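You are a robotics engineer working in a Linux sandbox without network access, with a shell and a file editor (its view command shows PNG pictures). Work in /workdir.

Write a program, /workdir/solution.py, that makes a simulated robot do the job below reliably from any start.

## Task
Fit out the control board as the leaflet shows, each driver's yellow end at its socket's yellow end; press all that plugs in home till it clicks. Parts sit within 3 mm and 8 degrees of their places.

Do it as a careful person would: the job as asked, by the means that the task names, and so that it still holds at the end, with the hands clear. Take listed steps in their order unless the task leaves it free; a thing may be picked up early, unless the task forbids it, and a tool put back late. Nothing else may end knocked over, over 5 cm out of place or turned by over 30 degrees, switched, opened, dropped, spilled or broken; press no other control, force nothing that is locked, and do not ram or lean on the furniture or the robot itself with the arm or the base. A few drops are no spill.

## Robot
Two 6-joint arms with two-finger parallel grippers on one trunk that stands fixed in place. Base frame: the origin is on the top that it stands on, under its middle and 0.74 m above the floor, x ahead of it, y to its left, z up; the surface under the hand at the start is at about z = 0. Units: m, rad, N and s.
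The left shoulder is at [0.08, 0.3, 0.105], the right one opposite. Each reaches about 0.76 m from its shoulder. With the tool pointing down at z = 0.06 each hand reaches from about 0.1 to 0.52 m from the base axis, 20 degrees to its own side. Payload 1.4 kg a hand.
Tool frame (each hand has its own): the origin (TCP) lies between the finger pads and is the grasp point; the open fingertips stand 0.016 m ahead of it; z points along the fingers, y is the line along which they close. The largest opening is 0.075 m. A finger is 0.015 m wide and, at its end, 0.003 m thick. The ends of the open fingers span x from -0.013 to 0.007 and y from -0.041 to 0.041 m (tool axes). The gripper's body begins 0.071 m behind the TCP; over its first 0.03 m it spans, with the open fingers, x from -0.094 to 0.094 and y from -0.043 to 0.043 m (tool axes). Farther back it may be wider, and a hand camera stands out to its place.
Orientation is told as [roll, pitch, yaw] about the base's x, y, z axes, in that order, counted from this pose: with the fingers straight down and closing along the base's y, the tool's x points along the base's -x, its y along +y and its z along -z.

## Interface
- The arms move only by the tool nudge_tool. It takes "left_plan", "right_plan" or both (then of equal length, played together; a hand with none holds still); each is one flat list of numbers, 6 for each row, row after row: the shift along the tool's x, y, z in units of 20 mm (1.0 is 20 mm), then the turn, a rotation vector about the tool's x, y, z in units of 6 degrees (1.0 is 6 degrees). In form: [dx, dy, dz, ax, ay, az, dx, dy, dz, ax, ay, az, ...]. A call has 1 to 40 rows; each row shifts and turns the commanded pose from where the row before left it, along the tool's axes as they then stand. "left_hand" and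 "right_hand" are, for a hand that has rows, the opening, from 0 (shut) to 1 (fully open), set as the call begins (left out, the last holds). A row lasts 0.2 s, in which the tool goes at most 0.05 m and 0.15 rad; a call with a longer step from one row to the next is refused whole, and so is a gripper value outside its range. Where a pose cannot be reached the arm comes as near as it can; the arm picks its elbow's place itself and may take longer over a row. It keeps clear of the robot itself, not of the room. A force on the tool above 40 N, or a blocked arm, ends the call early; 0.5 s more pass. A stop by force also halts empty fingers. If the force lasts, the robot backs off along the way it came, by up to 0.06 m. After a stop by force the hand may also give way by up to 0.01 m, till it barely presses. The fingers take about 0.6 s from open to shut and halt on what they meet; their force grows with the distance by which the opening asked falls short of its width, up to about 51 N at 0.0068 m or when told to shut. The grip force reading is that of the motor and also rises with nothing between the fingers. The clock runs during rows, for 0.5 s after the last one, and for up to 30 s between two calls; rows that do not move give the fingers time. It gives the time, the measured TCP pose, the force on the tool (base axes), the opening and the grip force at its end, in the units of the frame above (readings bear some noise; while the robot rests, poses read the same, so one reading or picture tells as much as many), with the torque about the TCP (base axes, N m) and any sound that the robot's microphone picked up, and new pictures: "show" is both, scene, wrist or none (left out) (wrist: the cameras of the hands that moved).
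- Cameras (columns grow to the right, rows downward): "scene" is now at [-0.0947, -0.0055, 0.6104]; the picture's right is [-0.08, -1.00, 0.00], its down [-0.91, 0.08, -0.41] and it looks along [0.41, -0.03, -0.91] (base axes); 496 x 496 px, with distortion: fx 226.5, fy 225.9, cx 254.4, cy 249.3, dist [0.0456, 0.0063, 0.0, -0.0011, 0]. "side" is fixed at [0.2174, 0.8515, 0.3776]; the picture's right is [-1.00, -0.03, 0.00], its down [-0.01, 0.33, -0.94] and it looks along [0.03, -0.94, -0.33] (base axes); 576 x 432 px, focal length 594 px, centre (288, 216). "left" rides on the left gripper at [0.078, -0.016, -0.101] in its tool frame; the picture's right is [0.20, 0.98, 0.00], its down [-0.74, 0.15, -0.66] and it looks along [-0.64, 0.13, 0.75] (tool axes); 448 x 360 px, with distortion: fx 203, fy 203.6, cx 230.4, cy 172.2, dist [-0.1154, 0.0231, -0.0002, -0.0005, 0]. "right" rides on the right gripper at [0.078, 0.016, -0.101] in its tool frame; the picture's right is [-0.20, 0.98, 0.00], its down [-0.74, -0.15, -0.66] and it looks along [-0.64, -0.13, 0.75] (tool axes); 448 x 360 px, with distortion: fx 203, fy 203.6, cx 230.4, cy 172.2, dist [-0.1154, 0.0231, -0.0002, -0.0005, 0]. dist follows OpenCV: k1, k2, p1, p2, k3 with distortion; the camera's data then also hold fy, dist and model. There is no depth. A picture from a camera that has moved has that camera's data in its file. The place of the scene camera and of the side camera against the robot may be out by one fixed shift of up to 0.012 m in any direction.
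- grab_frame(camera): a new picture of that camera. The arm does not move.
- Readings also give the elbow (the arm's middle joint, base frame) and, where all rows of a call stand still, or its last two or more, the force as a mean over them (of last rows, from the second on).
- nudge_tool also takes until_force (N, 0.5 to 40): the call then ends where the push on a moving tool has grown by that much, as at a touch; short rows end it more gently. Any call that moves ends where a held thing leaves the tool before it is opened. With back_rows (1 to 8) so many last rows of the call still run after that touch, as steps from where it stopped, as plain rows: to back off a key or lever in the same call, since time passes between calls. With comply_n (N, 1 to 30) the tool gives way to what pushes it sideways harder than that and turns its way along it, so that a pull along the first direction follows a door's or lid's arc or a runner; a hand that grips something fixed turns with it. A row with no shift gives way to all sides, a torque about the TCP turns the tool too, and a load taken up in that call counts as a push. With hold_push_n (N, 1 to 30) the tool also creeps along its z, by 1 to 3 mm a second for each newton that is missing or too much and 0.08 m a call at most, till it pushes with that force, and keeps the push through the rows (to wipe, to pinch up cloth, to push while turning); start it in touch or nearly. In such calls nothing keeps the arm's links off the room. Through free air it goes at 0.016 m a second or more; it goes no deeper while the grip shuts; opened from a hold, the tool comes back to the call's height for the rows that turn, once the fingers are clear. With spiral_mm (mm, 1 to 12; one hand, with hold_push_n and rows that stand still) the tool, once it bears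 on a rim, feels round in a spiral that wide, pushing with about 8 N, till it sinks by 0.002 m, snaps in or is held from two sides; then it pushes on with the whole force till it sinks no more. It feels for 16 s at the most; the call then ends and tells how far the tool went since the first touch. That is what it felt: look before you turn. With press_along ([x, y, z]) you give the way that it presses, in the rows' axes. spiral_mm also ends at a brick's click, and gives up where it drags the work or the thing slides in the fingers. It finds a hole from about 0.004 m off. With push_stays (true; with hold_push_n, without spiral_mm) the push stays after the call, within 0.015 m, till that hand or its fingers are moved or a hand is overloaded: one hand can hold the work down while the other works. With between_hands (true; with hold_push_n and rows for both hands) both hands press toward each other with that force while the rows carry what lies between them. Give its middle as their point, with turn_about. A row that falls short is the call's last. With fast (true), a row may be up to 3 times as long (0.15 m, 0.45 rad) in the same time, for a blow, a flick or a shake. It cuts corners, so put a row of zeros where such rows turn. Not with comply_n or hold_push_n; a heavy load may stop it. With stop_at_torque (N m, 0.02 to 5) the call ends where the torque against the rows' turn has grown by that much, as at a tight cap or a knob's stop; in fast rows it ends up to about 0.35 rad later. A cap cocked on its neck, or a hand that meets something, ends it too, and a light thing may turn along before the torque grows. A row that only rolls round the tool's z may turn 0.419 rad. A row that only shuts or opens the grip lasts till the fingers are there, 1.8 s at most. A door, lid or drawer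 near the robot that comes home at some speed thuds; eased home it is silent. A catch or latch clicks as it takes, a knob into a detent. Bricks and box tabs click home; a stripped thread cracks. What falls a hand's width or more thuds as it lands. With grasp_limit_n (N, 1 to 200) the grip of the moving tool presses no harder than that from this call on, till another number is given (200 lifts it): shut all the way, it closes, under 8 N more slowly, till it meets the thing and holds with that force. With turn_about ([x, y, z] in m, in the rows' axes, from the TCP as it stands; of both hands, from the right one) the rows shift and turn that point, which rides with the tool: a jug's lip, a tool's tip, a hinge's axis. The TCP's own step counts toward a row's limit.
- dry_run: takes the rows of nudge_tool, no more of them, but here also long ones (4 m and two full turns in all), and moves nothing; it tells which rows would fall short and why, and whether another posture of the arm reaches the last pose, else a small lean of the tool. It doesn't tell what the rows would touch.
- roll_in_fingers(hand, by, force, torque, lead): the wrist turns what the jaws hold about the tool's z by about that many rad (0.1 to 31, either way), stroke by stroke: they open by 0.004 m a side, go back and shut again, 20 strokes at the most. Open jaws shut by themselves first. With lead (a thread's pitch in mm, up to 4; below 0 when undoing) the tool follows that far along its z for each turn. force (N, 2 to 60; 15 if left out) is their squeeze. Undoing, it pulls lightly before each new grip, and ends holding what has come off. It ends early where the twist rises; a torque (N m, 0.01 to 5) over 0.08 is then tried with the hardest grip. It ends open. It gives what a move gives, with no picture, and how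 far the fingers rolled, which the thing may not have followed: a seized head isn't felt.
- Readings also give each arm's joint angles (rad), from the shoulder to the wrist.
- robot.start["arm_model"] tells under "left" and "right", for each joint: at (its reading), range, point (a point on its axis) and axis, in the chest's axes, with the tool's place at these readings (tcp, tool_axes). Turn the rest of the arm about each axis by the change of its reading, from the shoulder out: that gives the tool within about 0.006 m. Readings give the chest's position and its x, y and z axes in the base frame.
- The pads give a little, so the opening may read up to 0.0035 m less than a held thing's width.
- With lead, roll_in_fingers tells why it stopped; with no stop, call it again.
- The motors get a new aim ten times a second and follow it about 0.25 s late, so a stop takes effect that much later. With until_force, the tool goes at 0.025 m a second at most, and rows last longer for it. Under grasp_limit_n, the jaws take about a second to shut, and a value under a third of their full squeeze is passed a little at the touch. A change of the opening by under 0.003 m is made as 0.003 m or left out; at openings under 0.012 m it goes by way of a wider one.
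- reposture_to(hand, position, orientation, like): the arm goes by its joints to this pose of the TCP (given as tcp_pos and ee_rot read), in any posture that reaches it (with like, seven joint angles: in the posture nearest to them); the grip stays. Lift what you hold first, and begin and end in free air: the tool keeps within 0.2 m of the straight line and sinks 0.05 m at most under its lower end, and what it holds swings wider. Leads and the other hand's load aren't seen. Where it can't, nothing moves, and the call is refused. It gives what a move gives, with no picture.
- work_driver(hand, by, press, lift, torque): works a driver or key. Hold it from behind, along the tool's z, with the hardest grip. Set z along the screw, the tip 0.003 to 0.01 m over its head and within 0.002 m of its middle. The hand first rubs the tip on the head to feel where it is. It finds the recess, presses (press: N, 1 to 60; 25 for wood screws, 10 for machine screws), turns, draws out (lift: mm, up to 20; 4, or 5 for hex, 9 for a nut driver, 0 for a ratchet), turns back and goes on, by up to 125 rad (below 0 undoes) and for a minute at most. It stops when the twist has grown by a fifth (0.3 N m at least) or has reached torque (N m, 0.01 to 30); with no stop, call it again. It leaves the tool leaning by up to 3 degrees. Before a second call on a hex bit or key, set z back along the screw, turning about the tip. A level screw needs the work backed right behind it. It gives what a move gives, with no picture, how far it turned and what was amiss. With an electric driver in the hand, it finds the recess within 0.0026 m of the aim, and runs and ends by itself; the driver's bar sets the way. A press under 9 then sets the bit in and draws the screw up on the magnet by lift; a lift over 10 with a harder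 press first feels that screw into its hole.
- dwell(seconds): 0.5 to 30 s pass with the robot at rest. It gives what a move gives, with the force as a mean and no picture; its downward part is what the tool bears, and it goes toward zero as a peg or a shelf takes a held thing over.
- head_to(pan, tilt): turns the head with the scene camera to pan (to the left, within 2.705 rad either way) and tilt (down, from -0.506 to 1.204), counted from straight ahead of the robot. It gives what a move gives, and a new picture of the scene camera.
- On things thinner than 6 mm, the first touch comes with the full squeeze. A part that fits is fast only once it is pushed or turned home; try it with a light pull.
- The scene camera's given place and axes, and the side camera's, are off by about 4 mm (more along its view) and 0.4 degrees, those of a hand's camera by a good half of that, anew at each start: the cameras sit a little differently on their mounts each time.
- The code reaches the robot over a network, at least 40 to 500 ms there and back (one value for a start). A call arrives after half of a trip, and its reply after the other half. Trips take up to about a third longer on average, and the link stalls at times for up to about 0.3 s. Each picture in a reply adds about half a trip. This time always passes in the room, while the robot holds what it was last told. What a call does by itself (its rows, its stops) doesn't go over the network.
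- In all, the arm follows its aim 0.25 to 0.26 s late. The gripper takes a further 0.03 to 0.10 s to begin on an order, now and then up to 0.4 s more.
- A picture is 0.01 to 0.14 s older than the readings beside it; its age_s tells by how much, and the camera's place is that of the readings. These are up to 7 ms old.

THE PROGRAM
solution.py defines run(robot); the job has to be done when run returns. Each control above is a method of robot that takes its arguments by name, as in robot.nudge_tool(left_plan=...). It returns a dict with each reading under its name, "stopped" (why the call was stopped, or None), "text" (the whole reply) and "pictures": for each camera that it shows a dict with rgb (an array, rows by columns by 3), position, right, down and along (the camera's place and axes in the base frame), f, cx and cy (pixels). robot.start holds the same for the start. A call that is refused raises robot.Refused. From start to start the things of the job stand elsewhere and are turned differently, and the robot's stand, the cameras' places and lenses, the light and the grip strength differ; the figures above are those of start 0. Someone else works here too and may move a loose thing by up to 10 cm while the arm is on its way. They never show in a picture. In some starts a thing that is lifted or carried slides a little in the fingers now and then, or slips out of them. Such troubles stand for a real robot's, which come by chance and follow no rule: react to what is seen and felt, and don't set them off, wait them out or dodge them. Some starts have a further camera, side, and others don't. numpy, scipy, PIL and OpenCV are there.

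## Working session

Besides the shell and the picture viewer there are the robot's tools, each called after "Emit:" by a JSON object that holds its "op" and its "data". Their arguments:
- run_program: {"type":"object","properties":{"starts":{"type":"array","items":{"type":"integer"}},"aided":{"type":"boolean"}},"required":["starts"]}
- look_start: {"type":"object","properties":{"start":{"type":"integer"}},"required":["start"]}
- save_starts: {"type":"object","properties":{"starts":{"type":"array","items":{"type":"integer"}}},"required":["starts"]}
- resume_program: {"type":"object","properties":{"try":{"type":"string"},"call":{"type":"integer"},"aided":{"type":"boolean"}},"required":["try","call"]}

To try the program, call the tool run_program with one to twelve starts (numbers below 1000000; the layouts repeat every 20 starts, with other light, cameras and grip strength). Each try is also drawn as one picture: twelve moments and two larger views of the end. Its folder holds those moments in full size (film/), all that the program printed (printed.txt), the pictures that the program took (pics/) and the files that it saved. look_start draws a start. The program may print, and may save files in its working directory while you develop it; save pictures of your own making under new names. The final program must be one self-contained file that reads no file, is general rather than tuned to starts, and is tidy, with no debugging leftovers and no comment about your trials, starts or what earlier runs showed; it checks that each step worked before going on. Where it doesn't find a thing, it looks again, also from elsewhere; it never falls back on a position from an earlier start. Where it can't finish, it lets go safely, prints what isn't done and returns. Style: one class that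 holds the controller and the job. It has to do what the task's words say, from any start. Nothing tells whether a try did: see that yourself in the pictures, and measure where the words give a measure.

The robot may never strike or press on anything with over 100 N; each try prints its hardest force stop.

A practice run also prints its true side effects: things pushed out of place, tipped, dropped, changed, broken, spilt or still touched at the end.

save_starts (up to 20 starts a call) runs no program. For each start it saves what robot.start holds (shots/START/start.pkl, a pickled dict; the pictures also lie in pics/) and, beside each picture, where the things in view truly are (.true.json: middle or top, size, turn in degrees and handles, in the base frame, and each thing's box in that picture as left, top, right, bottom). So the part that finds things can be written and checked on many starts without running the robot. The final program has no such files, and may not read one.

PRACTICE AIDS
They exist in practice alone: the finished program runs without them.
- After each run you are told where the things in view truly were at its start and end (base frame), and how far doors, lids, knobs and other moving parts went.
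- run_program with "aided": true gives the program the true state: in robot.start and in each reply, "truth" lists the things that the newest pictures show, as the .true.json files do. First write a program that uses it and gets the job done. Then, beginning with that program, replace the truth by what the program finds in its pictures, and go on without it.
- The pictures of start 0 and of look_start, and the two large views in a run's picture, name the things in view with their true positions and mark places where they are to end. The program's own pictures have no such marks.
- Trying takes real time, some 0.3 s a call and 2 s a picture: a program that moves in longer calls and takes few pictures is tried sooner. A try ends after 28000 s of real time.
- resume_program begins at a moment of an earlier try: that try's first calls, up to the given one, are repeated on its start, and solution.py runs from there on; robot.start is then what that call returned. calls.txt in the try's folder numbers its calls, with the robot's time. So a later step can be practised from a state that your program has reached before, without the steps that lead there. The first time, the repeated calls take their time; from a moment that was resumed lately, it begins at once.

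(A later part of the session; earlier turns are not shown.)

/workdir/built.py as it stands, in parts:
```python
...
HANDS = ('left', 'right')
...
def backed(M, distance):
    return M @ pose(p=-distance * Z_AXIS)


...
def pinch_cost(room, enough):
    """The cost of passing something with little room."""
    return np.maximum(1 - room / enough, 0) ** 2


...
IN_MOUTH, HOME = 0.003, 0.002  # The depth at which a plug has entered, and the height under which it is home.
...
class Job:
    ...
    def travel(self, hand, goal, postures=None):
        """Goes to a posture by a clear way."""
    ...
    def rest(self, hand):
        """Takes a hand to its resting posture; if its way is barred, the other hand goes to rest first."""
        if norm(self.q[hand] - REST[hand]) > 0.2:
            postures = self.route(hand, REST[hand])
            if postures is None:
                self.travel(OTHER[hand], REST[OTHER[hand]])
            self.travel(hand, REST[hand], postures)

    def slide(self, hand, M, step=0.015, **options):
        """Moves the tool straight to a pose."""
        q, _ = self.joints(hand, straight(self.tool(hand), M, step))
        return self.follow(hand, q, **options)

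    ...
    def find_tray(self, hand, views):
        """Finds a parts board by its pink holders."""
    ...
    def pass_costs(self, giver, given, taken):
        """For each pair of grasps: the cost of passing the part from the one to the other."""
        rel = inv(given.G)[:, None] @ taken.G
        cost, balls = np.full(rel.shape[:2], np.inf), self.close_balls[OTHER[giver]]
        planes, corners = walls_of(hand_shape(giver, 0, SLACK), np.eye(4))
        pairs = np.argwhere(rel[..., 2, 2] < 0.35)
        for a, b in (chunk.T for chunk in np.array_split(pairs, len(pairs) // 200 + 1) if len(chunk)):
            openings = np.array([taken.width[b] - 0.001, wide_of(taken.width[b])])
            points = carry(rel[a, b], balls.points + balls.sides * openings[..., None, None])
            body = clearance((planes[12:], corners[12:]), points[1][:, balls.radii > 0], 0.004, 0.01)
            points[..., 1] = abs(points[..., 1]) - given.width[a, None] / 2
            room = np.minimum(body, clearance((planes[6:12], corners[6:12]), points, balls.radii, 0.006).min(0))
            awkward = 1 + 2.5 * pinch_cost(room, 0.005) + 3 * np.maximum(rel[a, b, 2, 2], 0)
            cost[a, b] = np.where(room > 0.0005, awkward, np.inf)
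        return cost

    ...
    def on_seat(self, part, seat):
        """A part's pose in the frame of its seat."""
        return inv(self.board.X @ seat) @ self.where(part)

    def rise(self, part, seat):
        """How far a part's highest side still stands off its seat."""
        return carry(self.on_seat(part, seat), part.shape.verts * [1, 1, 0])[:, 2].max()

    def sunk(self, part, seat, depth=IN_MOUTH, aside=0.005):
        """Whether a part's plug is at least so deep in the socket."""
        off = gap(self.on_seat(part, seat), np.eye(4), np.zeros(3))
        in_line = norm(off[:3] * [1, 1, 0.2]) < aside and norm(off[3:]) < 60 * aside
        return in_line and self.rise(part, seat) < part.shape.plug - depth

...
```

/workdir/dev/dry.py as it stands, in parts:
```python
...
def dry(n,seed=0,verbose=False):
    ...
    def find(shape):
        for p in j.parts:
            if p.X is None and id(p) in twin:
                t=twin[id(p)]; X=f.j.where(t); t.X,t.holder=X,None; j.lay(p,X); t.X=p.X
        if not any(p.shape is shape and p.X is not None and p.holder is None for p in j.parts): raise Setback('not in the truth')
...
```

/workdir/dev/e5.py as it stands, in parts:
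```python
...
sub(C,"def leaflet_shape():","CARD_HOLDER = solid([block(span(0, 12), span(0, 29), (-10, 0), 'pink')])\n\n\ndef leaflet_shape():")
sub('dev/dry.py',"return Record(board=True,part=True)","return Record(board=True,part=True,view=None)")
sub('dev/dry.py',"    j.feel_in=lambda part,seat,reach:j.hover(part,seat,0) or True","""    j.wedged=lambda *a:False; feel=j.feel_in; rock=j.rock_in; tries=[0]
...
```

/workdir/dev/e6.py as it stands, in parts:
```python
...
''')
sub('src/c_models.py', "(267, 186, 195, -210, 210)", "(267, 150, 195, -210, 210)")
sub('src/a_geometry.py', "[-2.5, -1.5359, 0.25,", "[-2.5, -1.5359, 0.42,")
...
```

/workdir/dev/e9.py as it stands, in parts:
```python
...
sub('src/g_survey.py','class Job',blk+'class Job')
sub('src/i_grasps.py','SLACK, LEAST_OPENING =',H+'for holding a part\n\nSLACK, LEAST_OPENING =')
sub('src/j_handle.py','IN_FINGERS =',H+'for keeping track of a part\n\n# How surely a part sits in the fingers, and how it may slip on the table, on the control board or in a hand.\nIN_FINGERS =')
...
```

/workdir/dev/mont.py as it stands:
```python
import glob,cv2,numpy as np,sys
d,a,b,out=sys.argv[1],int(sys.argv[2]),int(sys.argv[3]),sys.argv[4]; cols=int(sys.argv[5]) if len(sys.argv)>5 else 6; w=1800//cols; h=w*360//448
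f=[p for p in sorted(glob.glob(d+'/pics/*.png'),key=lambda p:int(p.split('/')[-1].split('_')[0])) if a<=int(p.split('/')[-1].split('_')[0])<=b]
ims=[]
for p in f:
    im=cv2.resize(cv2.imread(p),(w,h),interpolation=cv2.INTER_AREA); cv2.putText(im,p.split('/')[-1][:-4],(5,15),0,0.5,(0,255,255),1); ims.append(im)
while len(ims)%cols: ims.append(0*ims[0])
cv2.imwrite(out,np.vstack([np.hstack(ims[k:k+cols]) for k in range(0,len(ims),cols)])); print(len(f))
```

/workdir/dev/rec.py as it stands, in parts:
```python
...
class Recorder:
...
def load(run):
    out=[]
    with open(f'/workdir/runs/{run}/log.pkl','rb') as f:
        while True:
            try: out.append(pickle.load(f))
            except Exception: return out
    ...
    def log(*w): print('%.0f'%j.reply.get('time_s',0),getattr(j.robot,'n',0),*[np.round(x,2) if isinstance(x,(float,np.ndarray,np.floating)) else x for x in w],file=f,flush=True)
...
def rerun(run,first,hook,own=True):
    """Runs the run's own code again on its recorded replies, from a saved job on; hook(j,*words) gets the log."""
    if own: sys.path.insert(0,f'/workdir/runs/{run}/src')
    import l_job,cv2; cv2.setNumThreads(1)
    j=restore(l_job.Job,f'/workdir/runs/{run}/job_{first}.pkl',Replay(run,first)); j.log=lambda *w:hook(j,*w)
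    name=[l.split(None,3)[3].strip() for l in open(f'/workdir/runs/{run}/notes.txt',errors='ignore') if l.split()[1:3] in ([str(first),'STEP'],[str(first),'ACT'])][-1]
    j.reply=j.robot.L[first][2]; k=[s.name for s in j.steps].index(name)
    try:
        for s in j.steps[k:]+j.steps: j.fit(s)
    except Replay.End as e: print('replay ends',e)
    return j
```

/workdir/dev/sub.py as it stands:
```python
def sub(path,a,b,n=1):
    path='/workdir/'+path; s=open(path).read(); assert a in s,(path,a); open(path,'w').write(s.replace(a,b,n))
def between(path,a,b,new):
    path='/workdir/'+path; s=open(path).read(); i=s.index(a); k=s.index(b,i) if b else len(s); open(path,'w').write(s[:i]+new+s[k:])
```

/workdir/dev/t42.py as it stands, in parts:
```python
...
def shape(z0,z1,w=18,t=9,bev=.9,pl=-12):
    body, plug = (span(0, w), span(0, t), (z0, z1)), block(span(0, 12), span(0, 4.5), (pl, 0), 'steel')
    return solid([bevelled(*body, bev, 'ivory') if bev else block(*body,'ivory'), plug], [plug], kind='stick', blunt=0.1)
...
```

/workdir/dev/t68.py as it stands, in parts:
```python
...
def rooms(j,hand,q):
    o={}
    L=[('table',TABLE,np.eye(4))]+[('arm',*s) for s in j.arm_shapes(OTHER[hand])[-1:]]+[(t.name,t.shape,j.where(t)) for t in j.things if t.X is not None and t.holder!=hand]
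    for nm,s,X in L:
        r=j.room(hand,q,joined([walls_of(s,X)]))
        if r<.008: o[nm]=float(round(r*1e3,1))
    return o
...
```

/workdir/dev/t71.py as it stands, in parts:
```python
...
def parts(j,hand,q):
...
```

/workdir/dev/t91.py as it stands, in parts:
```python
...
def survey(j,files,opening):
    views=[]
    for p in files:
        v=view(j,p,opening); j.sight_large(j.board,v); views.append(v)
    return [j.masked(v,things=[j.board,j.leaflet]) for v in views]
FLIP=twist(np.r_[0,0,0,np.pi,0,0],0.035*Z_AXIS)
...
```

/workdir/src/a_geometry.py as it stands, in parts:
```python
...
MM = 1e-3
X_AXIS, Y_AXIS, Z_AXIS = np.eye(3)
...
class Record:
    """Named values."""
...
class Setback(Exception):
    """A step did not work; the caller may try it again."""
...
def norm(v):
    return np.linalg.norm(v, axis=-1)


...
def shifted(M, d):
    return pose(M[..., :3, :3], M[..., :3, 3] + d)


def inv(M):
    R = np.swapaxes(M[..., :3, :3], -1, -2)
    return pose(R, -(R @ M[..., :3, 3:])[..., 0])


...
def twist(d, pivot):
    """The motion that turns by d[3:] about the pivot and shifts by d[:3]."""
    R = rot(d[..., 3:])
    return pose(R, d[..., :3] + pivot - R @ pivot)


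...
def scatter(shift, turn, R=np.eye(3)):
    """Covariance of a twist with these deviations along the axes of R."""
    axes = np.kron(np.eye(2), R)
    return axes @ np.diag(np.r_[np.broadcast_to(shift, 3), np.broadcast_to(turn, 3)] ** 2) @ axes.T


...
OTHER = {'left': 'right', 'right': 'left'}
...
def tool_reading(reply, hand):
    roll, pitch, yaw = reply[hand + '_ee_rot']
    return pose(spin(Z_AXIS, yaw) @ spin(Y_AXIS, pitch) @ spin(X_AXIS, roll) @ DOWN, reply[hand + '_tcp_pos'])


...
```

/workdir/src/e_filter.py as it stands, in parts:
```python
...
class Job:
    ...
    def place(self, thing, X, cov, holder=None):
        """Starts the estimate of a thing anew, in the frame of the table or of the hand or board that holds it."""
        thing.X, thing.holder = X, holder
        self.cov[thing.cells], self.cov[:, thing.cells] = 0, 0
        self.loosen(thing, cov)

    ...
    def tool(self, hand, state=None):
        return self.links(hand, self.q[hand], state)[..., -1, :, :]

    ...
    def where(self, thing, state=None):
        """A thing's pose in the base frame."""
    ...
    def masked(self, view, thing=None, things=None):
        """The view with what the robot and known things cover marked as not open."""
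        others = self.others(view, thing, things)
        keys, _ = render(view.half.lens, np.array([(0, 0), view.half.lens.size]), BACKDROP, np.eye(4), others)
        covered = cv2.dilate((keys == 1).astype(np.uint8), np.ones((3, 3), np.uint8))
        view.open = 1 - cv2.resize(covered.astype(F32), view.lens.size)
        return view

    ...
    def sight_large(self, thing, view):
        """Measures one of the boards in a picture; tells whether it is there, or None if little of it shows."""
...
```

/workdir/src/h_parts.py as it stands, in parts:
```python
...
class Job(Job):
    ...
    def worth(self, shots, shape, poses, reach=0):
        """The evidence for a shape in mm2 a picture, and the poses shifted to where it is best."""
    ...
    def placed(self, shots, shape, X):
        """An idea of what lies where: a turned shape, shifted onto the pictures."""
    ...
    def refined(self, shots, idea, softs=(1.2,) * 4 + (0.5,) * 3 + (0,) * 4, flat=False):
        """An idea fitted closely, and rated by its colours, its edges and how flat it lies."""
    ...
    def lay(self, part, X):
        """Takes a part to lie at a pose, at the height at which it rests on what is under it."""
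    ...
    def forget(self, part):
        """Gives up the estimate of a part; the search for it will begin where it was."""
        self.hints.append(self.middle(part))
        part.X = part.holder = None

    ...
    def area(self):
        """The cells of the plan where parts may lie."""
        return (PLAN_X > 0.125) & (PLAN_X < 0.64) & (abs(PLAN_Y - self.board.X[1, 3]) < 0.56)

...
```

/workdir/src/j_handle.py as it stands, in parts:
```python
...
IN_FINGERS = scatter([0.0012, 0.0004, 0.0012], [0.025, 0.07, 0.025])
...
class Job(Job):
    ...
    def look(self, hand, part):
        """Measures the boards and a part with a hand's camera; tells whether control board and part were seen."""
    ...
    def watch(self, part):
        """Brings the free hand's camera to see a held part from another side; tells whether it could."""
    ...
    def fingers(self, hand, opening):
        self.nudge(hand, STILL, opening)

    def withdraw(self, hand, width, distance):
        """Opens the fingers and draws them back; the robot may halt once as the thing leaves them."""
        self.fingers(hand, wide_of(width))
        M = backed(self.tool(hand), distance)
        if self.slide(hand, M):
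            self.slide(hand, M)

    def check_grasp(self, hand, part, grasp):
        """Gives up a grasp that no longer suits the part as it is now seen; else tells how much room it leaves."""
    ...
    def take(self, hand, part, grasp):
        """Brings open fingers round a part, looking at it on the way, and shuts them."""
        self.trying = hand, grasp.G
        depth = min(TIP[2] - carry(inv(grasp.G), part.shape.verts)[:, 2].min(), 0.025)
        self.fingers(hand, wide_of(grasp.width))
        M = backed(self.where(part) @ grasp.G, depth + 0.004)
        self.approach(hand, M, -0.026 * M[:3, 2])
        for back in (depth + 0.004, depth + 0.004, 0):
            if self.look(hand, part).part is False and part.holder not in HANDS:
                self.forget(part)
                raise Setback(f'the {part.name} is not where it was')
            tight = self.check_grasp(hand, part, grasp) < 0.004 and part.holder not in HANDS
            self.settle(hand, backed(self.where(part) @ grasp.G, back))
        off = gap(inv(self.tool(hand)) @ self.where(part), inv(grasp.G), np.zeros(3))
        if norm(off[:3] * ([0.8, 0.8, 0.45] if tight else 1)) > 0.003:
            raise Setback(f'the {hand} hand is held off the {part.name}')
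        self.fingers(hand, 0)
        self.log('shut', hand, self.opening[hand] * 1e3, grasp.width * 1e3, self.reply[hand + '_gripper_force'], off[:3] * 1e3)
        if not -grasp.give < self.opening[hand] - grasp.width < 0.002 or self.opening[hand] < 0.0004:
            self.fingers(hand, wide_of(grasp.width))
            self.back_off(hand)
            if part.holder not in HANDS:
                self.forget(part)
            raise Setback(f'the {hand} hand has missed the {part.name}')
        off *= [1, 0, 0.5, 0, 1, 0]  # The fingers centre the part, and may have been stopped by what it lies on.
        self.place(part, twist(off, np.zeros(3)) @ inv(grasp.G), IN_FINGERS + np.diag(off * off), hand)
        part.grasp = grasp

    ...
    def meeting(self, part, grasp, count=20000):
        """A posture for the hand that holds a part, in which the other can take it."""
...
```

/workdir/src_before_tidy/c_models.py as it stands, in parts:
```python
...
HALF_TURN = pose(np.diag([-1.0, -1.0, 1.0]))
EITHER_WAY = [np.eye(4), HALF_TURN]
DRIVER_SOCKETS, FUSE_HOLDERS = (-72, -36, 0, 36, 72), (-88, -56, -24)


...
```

```bash
cd /workdir/dev; (timeout 400 python3 t91.py 153 140 144 145 150 151 > o91a.txt 2>&1 &); timeout 400 python3 t91.py 155 158 159 146 157 152 > o91b.txt 2>&1; sleep 8; cat o91a.txt o91b.txt
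```

```text
Traceback (most recent call last):
  File "/workdir/dev/t91.py", line 44, in <module>
    report(j,survey(j,first,dict(left=.075,right=.075)),k)
    ~~~~~~^^^^^^^^^^^^^^^^^^^^^^^^^^^^^^^^^^^^^^^^^^^^^^^^
  File "/workdir/dev/t91.py", line 33, in report
    j.refined=refined; j.find_bridge(b,views); j.refined=inner
                       ~~~~~~~~~~~~~^^^^^^^^^
  File "/workdir/built.py", line 1725, in find_bridge
    self.lay(bridge, best.X)
    ~~~~~~~~^^^^^^^^^^^^^^^^
  File "/workdir/built.py", line 1701, in lay
    clear = clearance(self.floors(self.board), points + lifts[:, None, None] * Z_AXIS) > -0.0001
                      ~~~~~~~~~~~^^^^^^^^^^^^
  File "/workdir/built.py", line 1692, in floors
    return joined([walls_of(TABLE, np.eye(4))] + [walls_of(t.shape, t.X) for t in (*self.trays.values(), *more)])
                                                  ~~~~~~~~^^^^^^^^^^^^^^
  File "/workdir/built.py", line 288, in walls_of
    return shape.planes @ inv(X), carry(X, shape.corners)
                          ~~~^^^
  File "/workdir/built.py", line 76, in inv
    R = np.swapaxes(M[..., :3, :3], -1, -2)
                    ~^^^^^^^^^^^^^
TypeError: 'NoneType' object is not subscriptable
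Traceback (most recent call last):
  File "/workdir/dev/t91.py", line 44, in <module>
    report(j,survey(j,first,dict(left=.075,right=.075)),k)
    ~~~~~~^^^^^^^^^^^^^^^^^^^^^^^^^^^^^^^^^^^^^^^^^^^^^^^^
  File "/workdir/dev/t91.py", line 33, in report
    j.refined=refined; j.find_bridge(b,views); j.refined=inner
                       ~~~~~~~~~~~~~^^^^^^^^^
  File "/workdir/built.py", line 1725, in find_bridge
    self.lay(bridge, best.X)
    ~~~~~~~~^^^^^^^^^^^^^^^^
  File "/workdir/built.py", line 1701, in lay
    clear = clearance(self.floors(self.board), points + lifts[:, None, None] * Z_AXIS) > -0.0001
                      ~~~~~~~~~~~^^^^^^^^^^^^
  File "/workdir/built.py", line 1692, in floors
    return joined([walls_of(TABLE, np.eye(4))] + [walls_of(t.shape, t.X) for t in (*self.trays.values(), *more)])
                                                  ~~~~~~~~^^^^^^^^^^^^^^
  File "/workdir/built.py", line 288, in walls_of
    return shape.planes @ inv(X), carry(X, shape.corners)
                          ~~~^^^
  File "/workdir/built.py", line 76, in inv
    R = np.swapaxes(M[..., :3, :3], -1, -2)
                    ~^^^^^^^^^^^^^
TypeError: 'NoneType' object is not subscriptable
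```

```bash
cd /workdir/dev; python3 - <<'EOF'
from sub import *
sub('dev/t91.py',"    return [j.masked(v,things=[j.board,j.leaflet]) for v in views]","""    views=[j.masked(v,things=[j.board,j.leaflet]) for v in views]
    for h in HANDS:
        own=[v for v in views if v.name==h]; j.find_tray(h,own+views[:1])
        for v in own: j.sight_large(j.trays[h],v)
    return views""")
EOF
(timeout 400 python3 t91.py 153 140 144 145 150 151 > o91a.txt 2>&1 &); timeout 400 python3 t91.py 155 158 159 146 157 152 > o91b.txt 2>&1; sleep 12; cat o91a.txt o91b.txt
```

```text
153 [19212, 12111, 6325, 10899, 16747] mid [ 513.57 -230.44   29.76] z axis [0.01 0.01 1.  ] same/flip [[19218, 18791], [20501, 19972]]
153 second [11728, 15475, 13918, 15174, 12193] mid [228.61  34.9   18.18] z axis [0.74 0.41 0.53] same/flip [[15916, 15409], [32302, 29961]]
140 [28457, 28257, 9161, 24452, 28024] mid [ 380.09 -280.45   29.23] z axis [0.01 0.   1.  ] same/flip [[28427, 27959], [31647, 31016]]
144 [21044, 19606, 7575, 13812, 15026] mid [ 355.85 -262.4    30.4 ] z axis [-0.03  0.01  1.  ] same/flip [[21022, 20858], [23947, 23731]]
145 [21637, 16059, 7929, 21078, 21273] mid [ 450.14 -352.35   21.88] z axis [0.03 0.01 1.  ] same/flip [[21651, 21251], [23056, 22571]]
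150 [30575, 30563, 14836, 27623, 29354] mid [ 369.95 -184.78   25.63] z axis [ 0.05 -0.01  1.  ] same/flip [[30582, 29384], [36263, 34740]]
155 [28426, 28441, 11328, 26768, 27169] mid [ 496.38 -345.67   25.88] z axis [ 0.02 -0.03  1.  ] same/flip [[28427, 27175], [29517, 28183]]
158 [13593, 13644, 5899, 13134, 13223] mid [ 513.91 -213.03   26.  ] z axis [ 0.02 -0.04  1.  ] same/flip [[13717, 13213], [15134, 14343]]
159 [19856, 19858, 6861, 18579, 19148] mid [ 389.47 -432.76   25.34] z axis [ 0.02 -0.03  1.  ] same/flip [[19848, 19144], [19811, 19095]]
146 [27340, 24274, 13092, 21370, 26683] mid [ 409.51 -212.07   24.76] z axis [ 0.01 -0.04  1.  ] same/flip [[27326, 26789], [30197, 29527]]
157 [21791, 21090, 14313, 21059, 21369] mid [ 367.12 -395.3    25.65] z axis [ 0.   -0.04  1.  ] same/flip [[21788, 21372], [24329, 23643]]
152 [26768, 26527, 10051, 23849, 26238] mid [ 425.42 -410.88   29.98] z axis [0.02 0.01 1.  ] same/flip [[26765, 26260], [28276, 27681]]
```

```bash
cd /workdir/dev; grep -n "def find_bridge" -A18 ../src/h_parts.py; grep -n "def pass_on" -A18 ../src/j_handle.py; grep -n "def confirm" -A16 ../src/l_job.py; python3 mont.py ../runs/028_start157 1160 1275 /workdir/dev/m157.png 5
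```

```text
127:    def find_bridge(self, bridge, views):
128-        """Finds the bridge, however it lies, in pictures from above."""
129-        shape, paints = bridge.shape, ['grey', 'black']
130-        plan = self.plan(views, 0.033, paints, BEDS) * self.area()[..., None]
131-        found = [plan_search(plan, shape, paints, np.arange(45) * np.pi / 22.5, spin(X_AXIS, roll))[0][1]
132-                 for roll in np.arange(5) * np.pi / 4]
133-        shots = [Record(view=view, into=inv(self.camera(view)), others=self.others(view, bridge), grounds=BEDS, grain=1)
134-                 for view in views]
135-        shots = sorted(shots, key=lambda shot: -self.worth([shot], shape, found[:1], 10)[0])[:3]
136-        softs = [3] * 5 + [1.5] * 5 + [0.5] * 5
137-        ideas = [self.refined(shots, self.placed(shots, shape, shifted(X, 0.004 * Z_AXIS)), softs) for X in found]
138-        best = max(ideas, key=lambda idea: idea.value)
139-        self.log('bridge', [int(i.value) for i in ideas], best.X[:3, 3], best.X[2, :3])
140-        if best.value > 1000:
141-            self.lay(bridge, best.X)
142-
143-    def area(self):
144-        """The cells of the plan where parts may lie."""
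145-        return (PLAN_X > 0.125) & (PLAN_X < 0.64) & (abs(PLAN_Y - self.board.X[1, 3]) < 0.56)
191:    def pass_on(self, part, grasp):
192-        giver, taker, width = part.holder, OTHER[part.holder], part.grasp.width
193-        self.trying = taker, grasp.G
194-        self.rest(taker)
195-        self.travel(giver, self.meeting(part, grasp))
196-        self.look(giver, part)
197-        if self.watch(part):
198-            self.look(taker, part)
199-        self.check_grasp(taker, part, grasp)
200-        self.take(taker, part, grasp)
201-        self.withdraw(giver, width, 0.045)
202-        for hand in (taker, giver):
203-            self.look(hand, part)
204-        self.rest(giver)
205-
206-    def set_down(self, part, count=4000):
207-        """Lays a held part on a free spot of the table or of a parts board."""
208-        hand, shape = part.holder, part.shape
209-        R = self.rolled(0.4 * self.rng.normal(size=(count, 3)) - Z_AXIS)
18:    def confirm(self, step, part, seat, hand, clicked):
19-        """A part that has been put in is done if it has clicked, or is seen to sit low after being pressed twice."""
20-        self.ease(OTHER[hand])
21-        seen = clicked or self.look(hand, part).part
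22-        self.log('END', step.name, clicked, seen, gap(self.on_seat(part, seat), np.eye(4), np.zeros(3)) * 1e3)
23-        low = self.sunk(part, seat) and self.rise(part, seat) < HOME
24-        if seen is False:
25-            self.forget(part)
26-        elif clicked or low and (step.presses > 1 or step.shape.kind == 'bridge'):
27-            self.place(part, seat, scatter(0.0003, 0.01), 'board')
28-            step.part = part
29-        self.back_off(OTHER[hand])
30-
31-    def trouble_with(self, part, step):
32-        """The cost of getting hold of a part for a step; none if it is held or stands in the step's socket."""
33-        if part.holder is not None or self.socket_of(part, step) is not None:
34-            return 0
21
```

View /workdir/dev/m157.png

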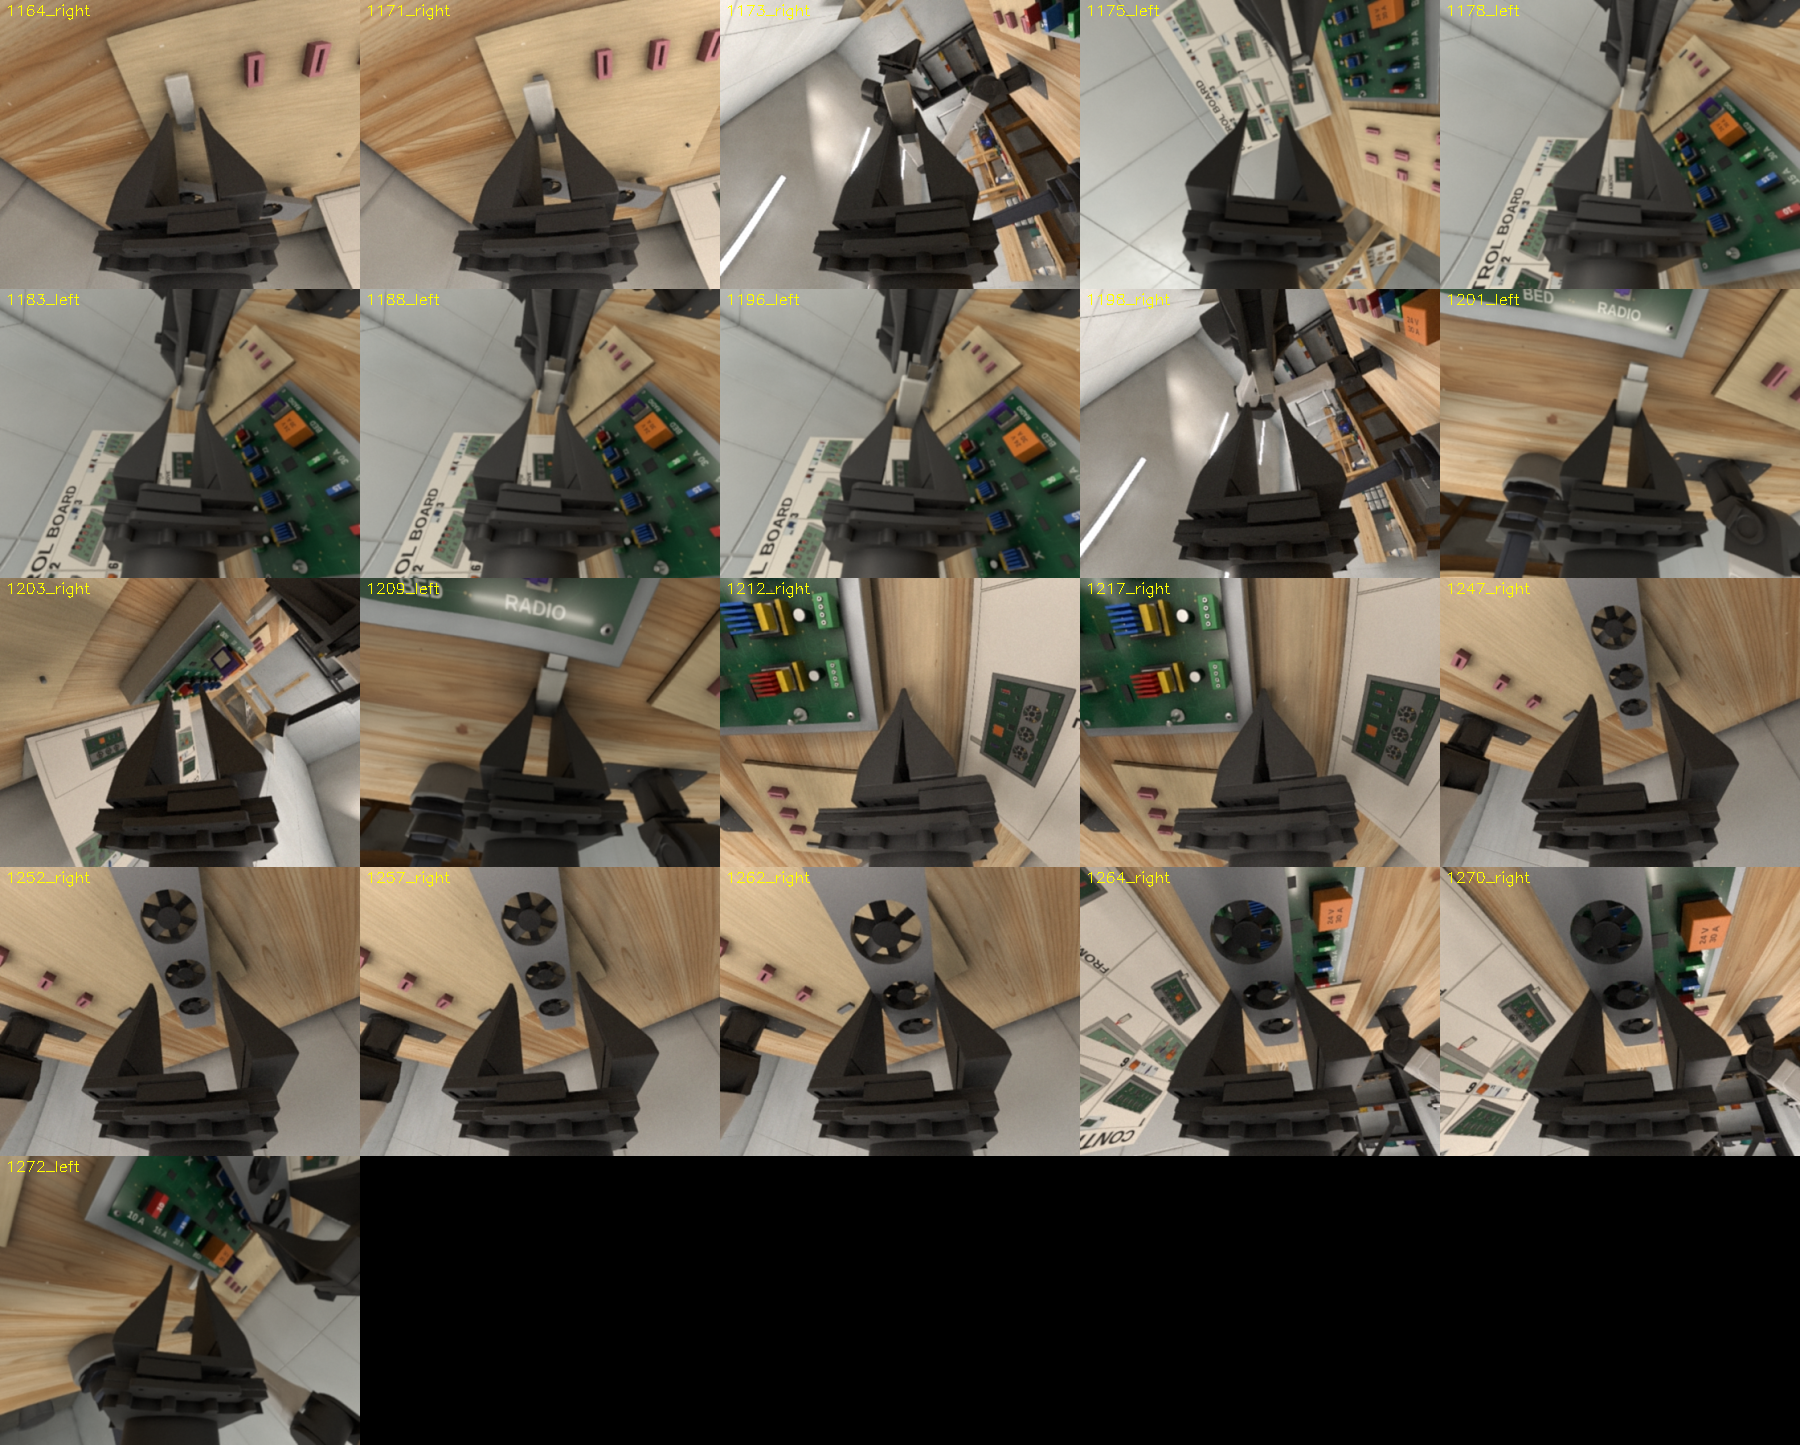

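```bash
cd /workdir/dev; cat > e10.py <<'EOF'
from sub import *
sub('src/c_models.py','EITHER_WAY = [np.eye(4), HALF_TURN]\n','''EITHER_WAY = [np.eye(4), HALF_TURN]
OVERTURNED = twist(np.r_[0, 0, 0, np.pi, 0, 0], 35 * MM * Z_AXIS)  # The bridge with its legs on the deck's other side.
''')
between('src/h_parts.py',"        shots = sorted(shots, key=lambda shot: -self.worth([shot], shape, found","    def area(self)",
'''        clearest = sorted(shots, key=lambda shot: -self.worth([shot], shape, found[:1], 10)[0])[:3]
        softs = [3] * 5 + [1.5] * 5 + [0.5] * 5
        ideas = [self.refined(clearest, self.placed(clearest, shape, shifted(X, 0.004 * Z_AXIS)), softs) for X in found]
        best = max(ideas, key=lambda idea: idea.value)
        self.log('bridge', [int(i.value) for i in ideas], best.X[:3, 3], best.X[2, :3])
        if best.value > 1000:
            ways = [Record(shape=shape, X=X) for X in (best.X, best.X @ OVERTURNED)]
            self.lay(bridge, max(ways, key=lambda way: self.refined(shots, way, softs[7:]).value).X)

''')
between('src/j_handle.py',"    def pass_on(self, part, grasp):","    def set_down",
'''    def hand_over(self, part, grasp):
        """The free hand takes a held part, and gives it back if it has pinched a finger of the giver along with it."""
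        giver, taker, X, given = part.holder, OTHER[part.holder], part.X, part.grasp
        self.take(taker, part, grasp)
        still = self.tool(taker)
        self.withdraw(giver, given.width, 0.045)
        if norm((self.tool(taker) - still)[:3, 3]) > 0.012:
            self.slide(giver, backed(self.tool(giver), -0.045))
            self.fingers(giver, 0)
            self.place(part, X, 2 * IN_FINGERS, giver)
            part.grasp = given
            self.withdraw(taker, grasp.width, 0.035)
            raise Setback(f'the {taker} hand has pinched a finger of the other')

    def pass_on(self, part, grasp):
        giver, taker = part.holder, OTHER[part.holder]
        self.trying = taker, grasp.G
        self.rest(taker)
        self.travel(giver, self.meeting(part, grasp))
        self.look(giver, part)
        if self.watch(part):
            self.look(taker, part)
        self.check_grasp(taker, part, grasp)
        self.hand_over(part, grasp)
        for hand in (taker, giver):
            self.look(hand, part)
        self.rest(giver)

''')
sub('src/l_job.py','''        if seen is False:
            self.forget(part)
        elif clicked or low and (step.presses > 1 or step.shape.kind == 'bridge'):
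''','''        if seen is False:
            self.forget(part)
        elif bridge and self.on_seat(part, seat)[2, 3] < -0.005:  # Only with its legs up can its deck lie so low.
            self.place(part, self.where(part) @ OVERTURNED, scatter(0.001, 0.02))
        elif clicked or low and (step.presses > 1 or bridge):
''')
sub('src/l_job.py','''        low = self.sunk(part, seat) and self.rise(part, seat) < HOME
''','''        low, bridge = self.sunk(part, seat) and self.rise(part, seat) < HOME, step.shape.kind == 'bridge'
''')
EOF
python3 e10.py; python3 build.py; grep -h "END fan" ../runs/02[3-7]_*/notes.txt | cut -c1-120
cat > t92.py <<'EOF'
import glob,pickle,re,numpy as np
from rec import *
from a_geometry import tool_reading,inv
rows=[]
for d in sorted(glob.glob('/workdir/runs/02[57]_start*')):
    L=[]
    with open(d+'/log.pkl','rb') as f:
        while True:
            try: a=pickle.load(f)
            except Exception: break
            a[2].pop('pictures',None); L.append(a)
    step='';rooms=[];pend=None
    for l in open(d+'/notes.txt'):
        w=l.split()
        if len(w)<3: continue
        if w[2]=='STEP': step=w[-1]
        if w[2]=='grasp': rooms.append(float(w[-1])); h=w[3]; n=int(w[1])
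        if w[2]=='shut' or w[2]=='SETBACK' and 'held off the' in l and 'hand is' in l:
            o='left' if h=='right' else 'right'; r=L[n][2]
            passing=r[o+'_gripper_force']>30 and np.linalg.norm(np.subtract(r[h+'_tcp_pos'],r[o+'_tcp_pos']))<0.1
            rel=inv(tool_reading(r,h))@tool_reading(r,o)
            res='off' if w[2]!='shut' else 'ok' if -4.5<float(w[4])-float(w[5])<2 else 'miss'
            rows.append((d[-12:],n,step,passing,abs(rel[1,1]),rooms[-1],res)); rooms=[]
from collections import Counter
for kind in ('driver','fuse','relay','card','stick','bridge'):
    print(kind,'picks',dict(Counter(r[6] for r in rows if r[2]==kind and not r[3])))
    for par in (0,1):
        for lo,hi in ((-9,1),(1,2),(2,3),(3,4.5),(4.5,99)):
            c=Counter(r[6] for r in rows if r[2]==kind and r[3] and (r[4]>.5)==par and lo<=r[5]<hi)
            if c: print('   par',par,'room',lo,hi,dict(c))
EOF
timeout 400 python3 t92.py
```

```text
2548 lines; 0 over 120
2124 1275 END fan bridge False True [ 0.57  0.54  0.59 12.17 -4.39  0.3 ]
2000 1178 END fan bridge False True [-0.86  0.39  0.49 14.7  -2.54  1.43]
2133 1478 END fan bridge False True [0.64 0.43 0.52 9.6  9.41 0.33]
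2139 1457 END fan bridge False True [ 0.64 -0.    0.55 -2.73 -7.98 -0.21]
2302 1282 END fan bridge False True [-0.51  0.41  1.61 12.44 11.07 -4.2 ]
2341 1303 END fan bridge False True [-0.24  0.56  1.02 20.87 14.19 -5.35]
2375 1323 END fan bridge False True [-0.44  0.17  0.55  9.42 10.33 -4.08]
2467 1307 END fan bridge False True [  0.17  -0.59   0.83 -11.01  -2.86   0.97]
1636 1013 END fan bridge False True [ -1.12   0.11   1.49   1.72 -11.55   3.53]
1672 1032 END fan bridge False True [-0.89  0.04  1.   -3.95 -8.17  3.84]
2258 1356 END fan bridge False True [ 0.31  0.13  0.28 -9.56 -1.48 -4.6 ]
1467 930 END fan bridge False True [ -0.76   0.88   0.44  -5.54  -6.54 -10.61]
2548 1525 END fan bridge False True [ -0.41  -0.34   0.21 -13.32 -14.78  -1.75]
2579 1542 END fan bridge False True [ -0.65  -0.64   0.43 -12.51 -10.28  -2.66]
1606 1082 END fan bridge False True [ -0.57  -0.79   0.73 -20.92  -0.2    2.71]
1750 1054 END fan bridge False True [ -0.87   0.46   0.63  18.85 -14.06   6.48]
1782 1070 END fan bridge False True [-0.05  0.43 -0.18 24.84  6.07 -0.03]
1490 1050 END fan bridge False True [-0.52  0.89  1.33 16.06 -2.05 -0.53]
1994 1189 END fan bridge False True [1.31 0.19 0.8  9.03 5.4  2.82]
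1904 1168 END fan bridge False True [  1.    -0.3    0.29 -15.34   0.28  -2.89]
1476 1015 END fan bridge False True [ -0.49   0.49   0.61 -15.62  -3.22  -1.02]
1631 1029 END fan bridge False True [ -1.17  -0.46   1.3  -11.54  -3.53  -2.45]
1817 948 END fan bridge False True [ 0.76 -0.2   0.79 -3.76 -1.66  0.91]
1791 1113 END fan bridge False True [-0.34  0.07  0.3  16.42 -1.83  0.55]
2813 1529 END fan bridge False True [ -0.67  -0.52   0.18 -10.93  -2.67  -0.4 ]
2119 1357 END fan bridge False True [ -0.16   0.11   1.     8.84 -10.83  -1.7 ]
2147 1373 END fan bridge False True [-0.04  0.36 -0.38 13.97  2.17 -1.1 ]
2256 1302 END fan bridge False True [-0.53  0.43 -0.01 13.63 -4.97  1.35]
2190 1204 END fan bridge False True [-0.87 -0.23  1.01  1.43 -8.29 -0.7 ]
1961 1214 END fan bridge False True [ 0.77  0.51  0.85 12.68  1.47 -0.78]
2009 1249 END fan bridge False True [-0.19  0.32  0.64 18.97 -7.31  2.15]
2235 1330 END fan bridge False True [ 0.33  0.22  0.54 13.92 -0.51  5.53]
1522 969 END fan bridge False True [-1.21  0.91  0.65 -1.33 -7.24  1.5 ]
1808 1011 END fan bridge False True [ -0.58  -0.31   1.45 -22.68  11.32  -3.33]
1841 1028 END fan bridge False True [ -0.77  -0.88   1.13 -11.54   8.03  -0.41]
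1868 1043 END fan bridge False True [ -0.7   -0.87   1.09 -11.88   6.29  -0.67]
1953 1096 END fan bridge False True [ -1.08  -0.76   0.8  -23.09  -0.63  -1.33]
1668 1111 END fan bridge False True [-0.09  1.72  0.66 32.91 -1.24 -0.84]Traceback (most recent call last):
  File "/workdir/dev/t92.py", line 20, in <module>
    passing=r[o+'_gripper_force']>30 and np.linalg.norm(np.subtract(r[h+'_tcp_pos'],r[o+'_tcp_pos']))<0.1
            ~^^^^^^^^^^^^^^^^^^^^
KeyError: 'left_gripper_force'
```

```bash
cd /workdir/dev; python3 - <<'EOF'
from sub import *
sub('src/l_job.py','[2, 3] < -0.005:','[2, 3] < -0.004:')
sub('dev/t92.py',"r=L[n][2]\n","r=next(x[2] for x in L[n::-1] if 'left_gripper_force' in x[2])\n")
EOF
python3 build.py; timeout 400 python3 t92.py
```

```text
2548 lines; 0 over 120
driver picks {'ok': 127, 'off': 3, 'miss': 1}
   par 0 room -9 1 {'ok': 3, 'off': 4}
   par 0 room 1 2 {'ok': 13, 'off': 5}
   par 0 room 2 3 {'ok': 47, 'off': 6}
   par 0 room 3 4.5 {'ok': 56, 'off': 3}
   par 0 room 4.5 99 {'ok': 3, 'miss': 1, 'off': 1}
   par 1 room 1 2 {'ok': 3, 'off': 1}
   par 1 room 2 3 {'ok': 5, 'miss': 1}
   par 1 room 3 4.5 {'ok': 3}
   par 1 room 4.5 99 {'ok': 2, 'off': 1}
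fuse picks {'ok': 92, 'off': 6, 'miss': 1}
   par 0 room -9 1 {'ok': 33, 'off': 10}
   par 0 room 1 2 {'ok': 34, 'off': 5}
   par 0 room 2 3 {'ok': 10, 'off': 1}
   par 0 room 3 4.5 {'ok': 1}
   par 1 room -9 1 {'miss': 1}
   par 1 room 1 2 {'miss': 6}
   par 1 room 2 3 {'ok': 1, 'miss': 1}
   par 1 room 3 4.5 {'ok': 3}
relay picks {'ok': 25}
   par 0 room 3 4.5 {'ok': 10}
   par 0 room 4.5 99 {'ok': 11, 'off': 1}
   par 1 room 3 4.5 {'ok': 2}
   par 1 room 4.5 99 {'ok': 3}
card picks {'ok': 25, 'off': 2}
   par 0 room 2 3 {'ok': 1}
   par 0 room 3 4.5 {'miss': 2}
   par 0 room 4.5 99 {'miss': 2}
stick picks {'ok': 31, 'miss': 2, 'off': 3}
   par 0 room 1 2 {'off': 1}
   par 0 room 3 4.5 {'ok': 5, 'miss': 1}
   par 0 room 4.5 99 {'ok': 17, 'off': 1, 'miss': 1}
   par 1 room -9 1 {'off': 1}
   par 1 room 1 2 {'off': 1, 'ok': 1}
   par 1 room 2 3 {'miss': 1, 'off': 1, 'ok': 2}
   par 1 room 3 4.5 {'ok': 4}
   par 1 room 4.5 99 {'ok': 21, 'off': 2}
bridge picks {'ok': 22, 'off': 4}
   par 0 room 2 3 {'ok': 1}
   par 0 room 4.5 99 {'ok': 6}
   par 1 room -9 1 {'ok': 1}
```

```bash
cd /workdir/dev; cp ../built.py built_a.py; python3 - <<'EOF'
from sub import *
sub('src/i_grasps.py','''            awkward = 1 + 2.5 * pinch_cost(room, 0.005) + 3 * np.maximum(rel[a, b, 2, 2], 0)
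''','''            room -= 0.0015 * rel[a, b, 1, 1] ** 2  # Fingers that close the same way easily pinch each other.
            awkward = 1 + 2.5 * pinch_cost(room, 0.005) + 3 * np.maximum(rel[a, b, 2, 2], 0)
''')
EOF
python3 build.py; cat dry.py | head -70
```

```text
2549 lines; 0 over 120
"""Planning-only run: true poses, no pictures, presses always click."""
from fake import *
import importlib,time,traceback,runpy
if os.environ.get('BUILT'): globals().update({k:v for k,v in runpy.run_path(os.environ['BUILT']).items() if k[:2]!='__'})
else: from l_job import *
cv2.setNumThreads(1)
def dry(n,seed=0,verbose=False):
    f=Fake(n,seed); j=Job.__new__(Job); getattr(j,"setup",j.__init__)(f); j.rng=np.random.default_rng(seed); j.state[:54]=f.j.state[:54]; f.picture=lambda name:None; out=[]
    def log(*w):
        if w[0]=='SETBACK':
            out.append('X(%s)'%str(w[1])[4:34])
            if not isinstance(w[1],Setback): traceback.print_exc()
        if w[0]=='PLAN': out.append(''.join(h[0] for h in w[3]).upper()+('%.0f'%w[2] if w[2]>6 else ''))
        if verbose: print(*w)
    j.log=log; T={t.name:t for t in f.j.things}; j.place(j.board,T['control board'].X,0)
    j.balance('scene',f.st['pictures']['scene']); j.find_leaflet(j.view_of('scene',f.st['pictures']['scene']))
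    for h in HANDS: j.view_of(h,f.st['pictures'][h])
    for t in f.j.things:
        if t.name=='parts board': j.place(j.trays['left' if t.X[1,3]>j.board.X[1,3] else 'right'],t.X,0)
    free=[t for t in f.j.things if hasattr(t.shape,'kind') and getattr(t.shape,'plug',None)]; twin={}
    for p in j.parts:
        t=[t for t in free if t.shape.kind==p.shape.kind and t.shape.colour==p.shape.colour]
        if t: free.remove(t[0]); twin[id(p)]=t[0]
    def find(shape):
        for p in j.parts:
            if p.X is None and id(p) in twin:
                t=twin[id(p)]; X=f.j.where(t); t.X,t.holder=X,None; j.lay(p,X); t.X=p.X
        if not any(p.shape is shape and p.X is not None and p.holder is None for p in j.parts): raise Setback('not in the truth')
    def look(hand,part):
        j.nudge(hand); t=twin[id(part)]
        if part.holder in HANDS and t.holder==part.holder: part.X=t.X.copy()
        return Record(board=True,part=True,view=None)
    def push(part,travel,forces):
        j.slide(part.holder,shifted(j.tool(part.holder),-j.where(part)[:3,2]*(travel if forces[-1]<6 else part.shape.plug-.001)))
        j.clicks+=forces[-1]>6 and part.shape.kind!='bridge'
    j.find_parts,j.look,j.push,j.press,j.snap,j.sight_board=find,look,push,lambda *a:None,lambda h:None,lambda v:True
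    j.wedged=lambda *a:False; feel=j.feel_in; rock=j.rock_in; tries=[0]
    def lean(part,seat,aim,turn,force,rows=3):
        X=j.board.X@seat@pose(rot(turn),aim); j.slide(part.holder,X@pose(p=part.shape.plug*Z_AXIS)@inv(part.X))
        tries[0]+=force[2]<-7; j.clicks+=tries[0]==14
        return j.tip_of(part,seat)*[1,0,1]
    j.lean=lean
    j.first_look=lambda:True; j.fence_in(0); fit=j.fit
    def fit2(step):
        if step.part is None: out.append('|'+step.name.split()[0][:4]); fit(step)
    j.fit=fit2; t0=time.process_time()
    import io,contextlib
    with contextlib.redirect_stdout(sys.stdout if verbose else io.StringIO()): j.work()
    print(n,'undone',[s.name for s in j.steps if s.part is None],'sim %d cpu %d'%(f.t,time.process_time()-t0),' '.join(out)[:900],flush=True)
if __name__=='__main__':
    for n in sys.argv[1:]: dry(int(n)%20,int(n)//20,bool(os.environ.get('V')))
```

```bash
cd /workdir/dev; (timeout 560 python3 dry.py 7 9 17 4 > d1.txt 2>&1 &); timeout 560 python3 dry.py 12 11 13 15 > d2.txt 2>&1; sleep 15; cat d1.txt d2.txt
```

```text
7 undone [] sim 666 cpu 48 |X LR LR R |Y LR LR R |Z1 LR LR R |Z2 LR LR R |extr LR LR R |10 RL RL L |15 RL9 RL6 L |30 RL RL L |rela LR LR R |radi L L |memo RL RL L |fan R R
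9 undone [] sim 910 cpu 99 |X LR LR R |Y LR LR R |Z1 LR LR R |Z2 LRL8 LRL6 RL L |extr LRL LRL RL L |10 RL RL L |15 RL RL L |30 RL6 RL L |rela LRL LRL RL L |radi L L |memo RL RL L |fan RL RL X(left hand has missed the bridg) RL X(left hand has missed the bridg) RL X(left hand has missed the bridg) RL X(left hand has missed the bridg) L L
17 undone [] sim 820 cpu 85 |X LR LR R |Y LR LR R |Z1 LR LR R |Z2 LRL LRL RL X(left hand has missed the drive) RL X(left hand has missed the drive) RL7 X(left hand has missed the drive) RL8 X(left hand has missed the drive) RL RL L |extr LR LR R |10 RL RL L |15 RL RL L |30 RL RL L |rela LR LR R |radi L L |memo RL RL L |fan R R
4 undone ['Z1 driver', 'Z2 driver'] sim 601 cpu 72 |X LR LR R |Y LR LR R |Z1 X(in the truth) X(in the truth) X(in the truth) X(in the truth) X(in the truth) X(in the truth) X(in the truth) X(in the truth) X(in the truth) X(in the truth) X(in the truth) X(in the truth) X(in the truth) X(in the truth) |Z2 X(in the truth) X(in the truth) X(in the truth) X(in the truth) X(in the truth) X(in the truth) X(in the truth) X(in the truth) X(in the truth) X(in the truth) X(in the truth) X(in the truth) X(in the truth) X(in the truth) |extr LR LR R |10 RL RL L |15 RLR9 RLR9 LR R |30 RL7 RL L |rela LR LR R |radi L L |memo RLR RLR LR R |Z1 X(in the truth) X(in the truth) X(in the truth) X(in the truth) X(in the truth) X(in the truth) X(in the truth) X(in the truth) X(in the truth) X(in the truth) X(in the truth) X(in the truth) X(in the truth) X(in the truth) |Z2 X(in the truth) X(in the truth) X(in the truth) X(in the truth) X(in the truth) X(in the 
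12 undone [] sim 719 cpu 66 |X LR LR R |Y LR LR R |Z1 LR LR R |Z2 LR LR R |extr LR LR R |10 LR10 LR6 R |15 LR LR R |30 RL8 RL7 L |rela LR LR R |radi L L |memo RL RL L |fan R R
11 undone [] sim 691 cpu 69 |X LR LR R |Y LR LR R |Z1 LR LR R |Z2 LR LR R |extr LR LR R |10 RLR11 RLR10 LR R |15 RL RL L |30 RL RL L |rela LR LR R |radi L L |memo RL RL L |fan R R
13 undone [] sim 866 cpu 104 |X LRL7 LRL RL L |Y LR LR R |Z1 LR LR X(right hand has missed the driv) LR9 X(right hand has missed the driv) RL X(left hand finds no clear way) RL RL L |Z2 LR LR R |extr LR LR R |10 RL RL L |15 RL6 RL L |30 RL RL L |rela LRL LRL RL L |radi L L |memo RL RL L |fan RLR7 RLR X(left hand finds no clear way) RLR LR R
15 undone [] sim 1698 cpu 234 |X LRL LRL RL L |Y LRL7 LRL7 RL X(left hand has missed the drive) RL X(left hand has missed the drive) RL6 X(left hand has missed the drive) RL7 X(left hand has missed the drive) LRL7 LRL7 RL X(left hand has missed the drive) RL X(left hand has missed the drive) RL6 X(left hand has missed the drive) RL7 X(left hand has missed the drive) LRL7 LRL7 RL X(left hand has missed the drive) RL X(left hand has missed the drive) RL6 X(left hand has missed the drive) RL7 X(left hand has missed the drive) RL X(right hand finds no clear way) RL RL X(hands find no place to meet) |Z1 RL L |Z2 L X(left hand has missed the drive) RL RL L |extr LR LR R |10 RL RL L |15 RL RL L |30 RL RL L |rela LR LR R |radi L L |memo R9 RLR6 LRL6 RLR11 LR10 RL8 L X(right hand cannot back the con) LRL9 RLR11 LRL8 RLR11 LRL7 RLR11 LRL7 RLR11 LR10 R8 X(left hand cannot back the cont) RLR8 LR10 R9 X(left hand cannot back the 
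```

```bash
cd /workdir/dev; python3 - <<'EOF'
from sub import *
sub('dev/dry.py',"    j.fit=fit2;","""    if os.environ.get('FROM'):
        find(j.parts[-1].shape)
        for s,p in list(zip(j.steps,j.parts))[:int(os.environ['FROM'])]:
            j.place(p,s.seat,0,'board'); s.part=p
            if id(p) in twin: twin[id(p)].X=j.where(p)
    j.fit=fit2;""")
EOF
(FROM=10 timeout 250 python3 dry.py 15 35 55 75 > d1.txt 2>&1 &); FROM=10 timeout 250 python3 dry.py 95 115 10 17 > d2.txt 2>&1; sleep 5; cat d1.txt d2.txt
```

```text
15 undone [] sim 412 cpu 71 |memo R9 R8 X(left hand cannot back the cont) RLR7 LR6 RLR8 LR R10 X(left hand cannot back the cont) L L X(right hand cannot back the con) LRL RL L X(left hand finds no clear way) LRL6 RL L |fan R R
15 undone [] sim 149 cpu 16 |memo RL RL10 L |fan R R
15 undone [] sim 290 cpu 41 |memo R9 R9 X(left hand cannot back the cont) RLR12 LR10 R9 X(left hand cannot back the cont) RL8 LR8 RL L |fan R R
10 undone [] sim 148 cpu 7 |memo RL RL L |fan R R
17 undone [] sim 149 cpu 6 |memo RL RL L |fan R R
```

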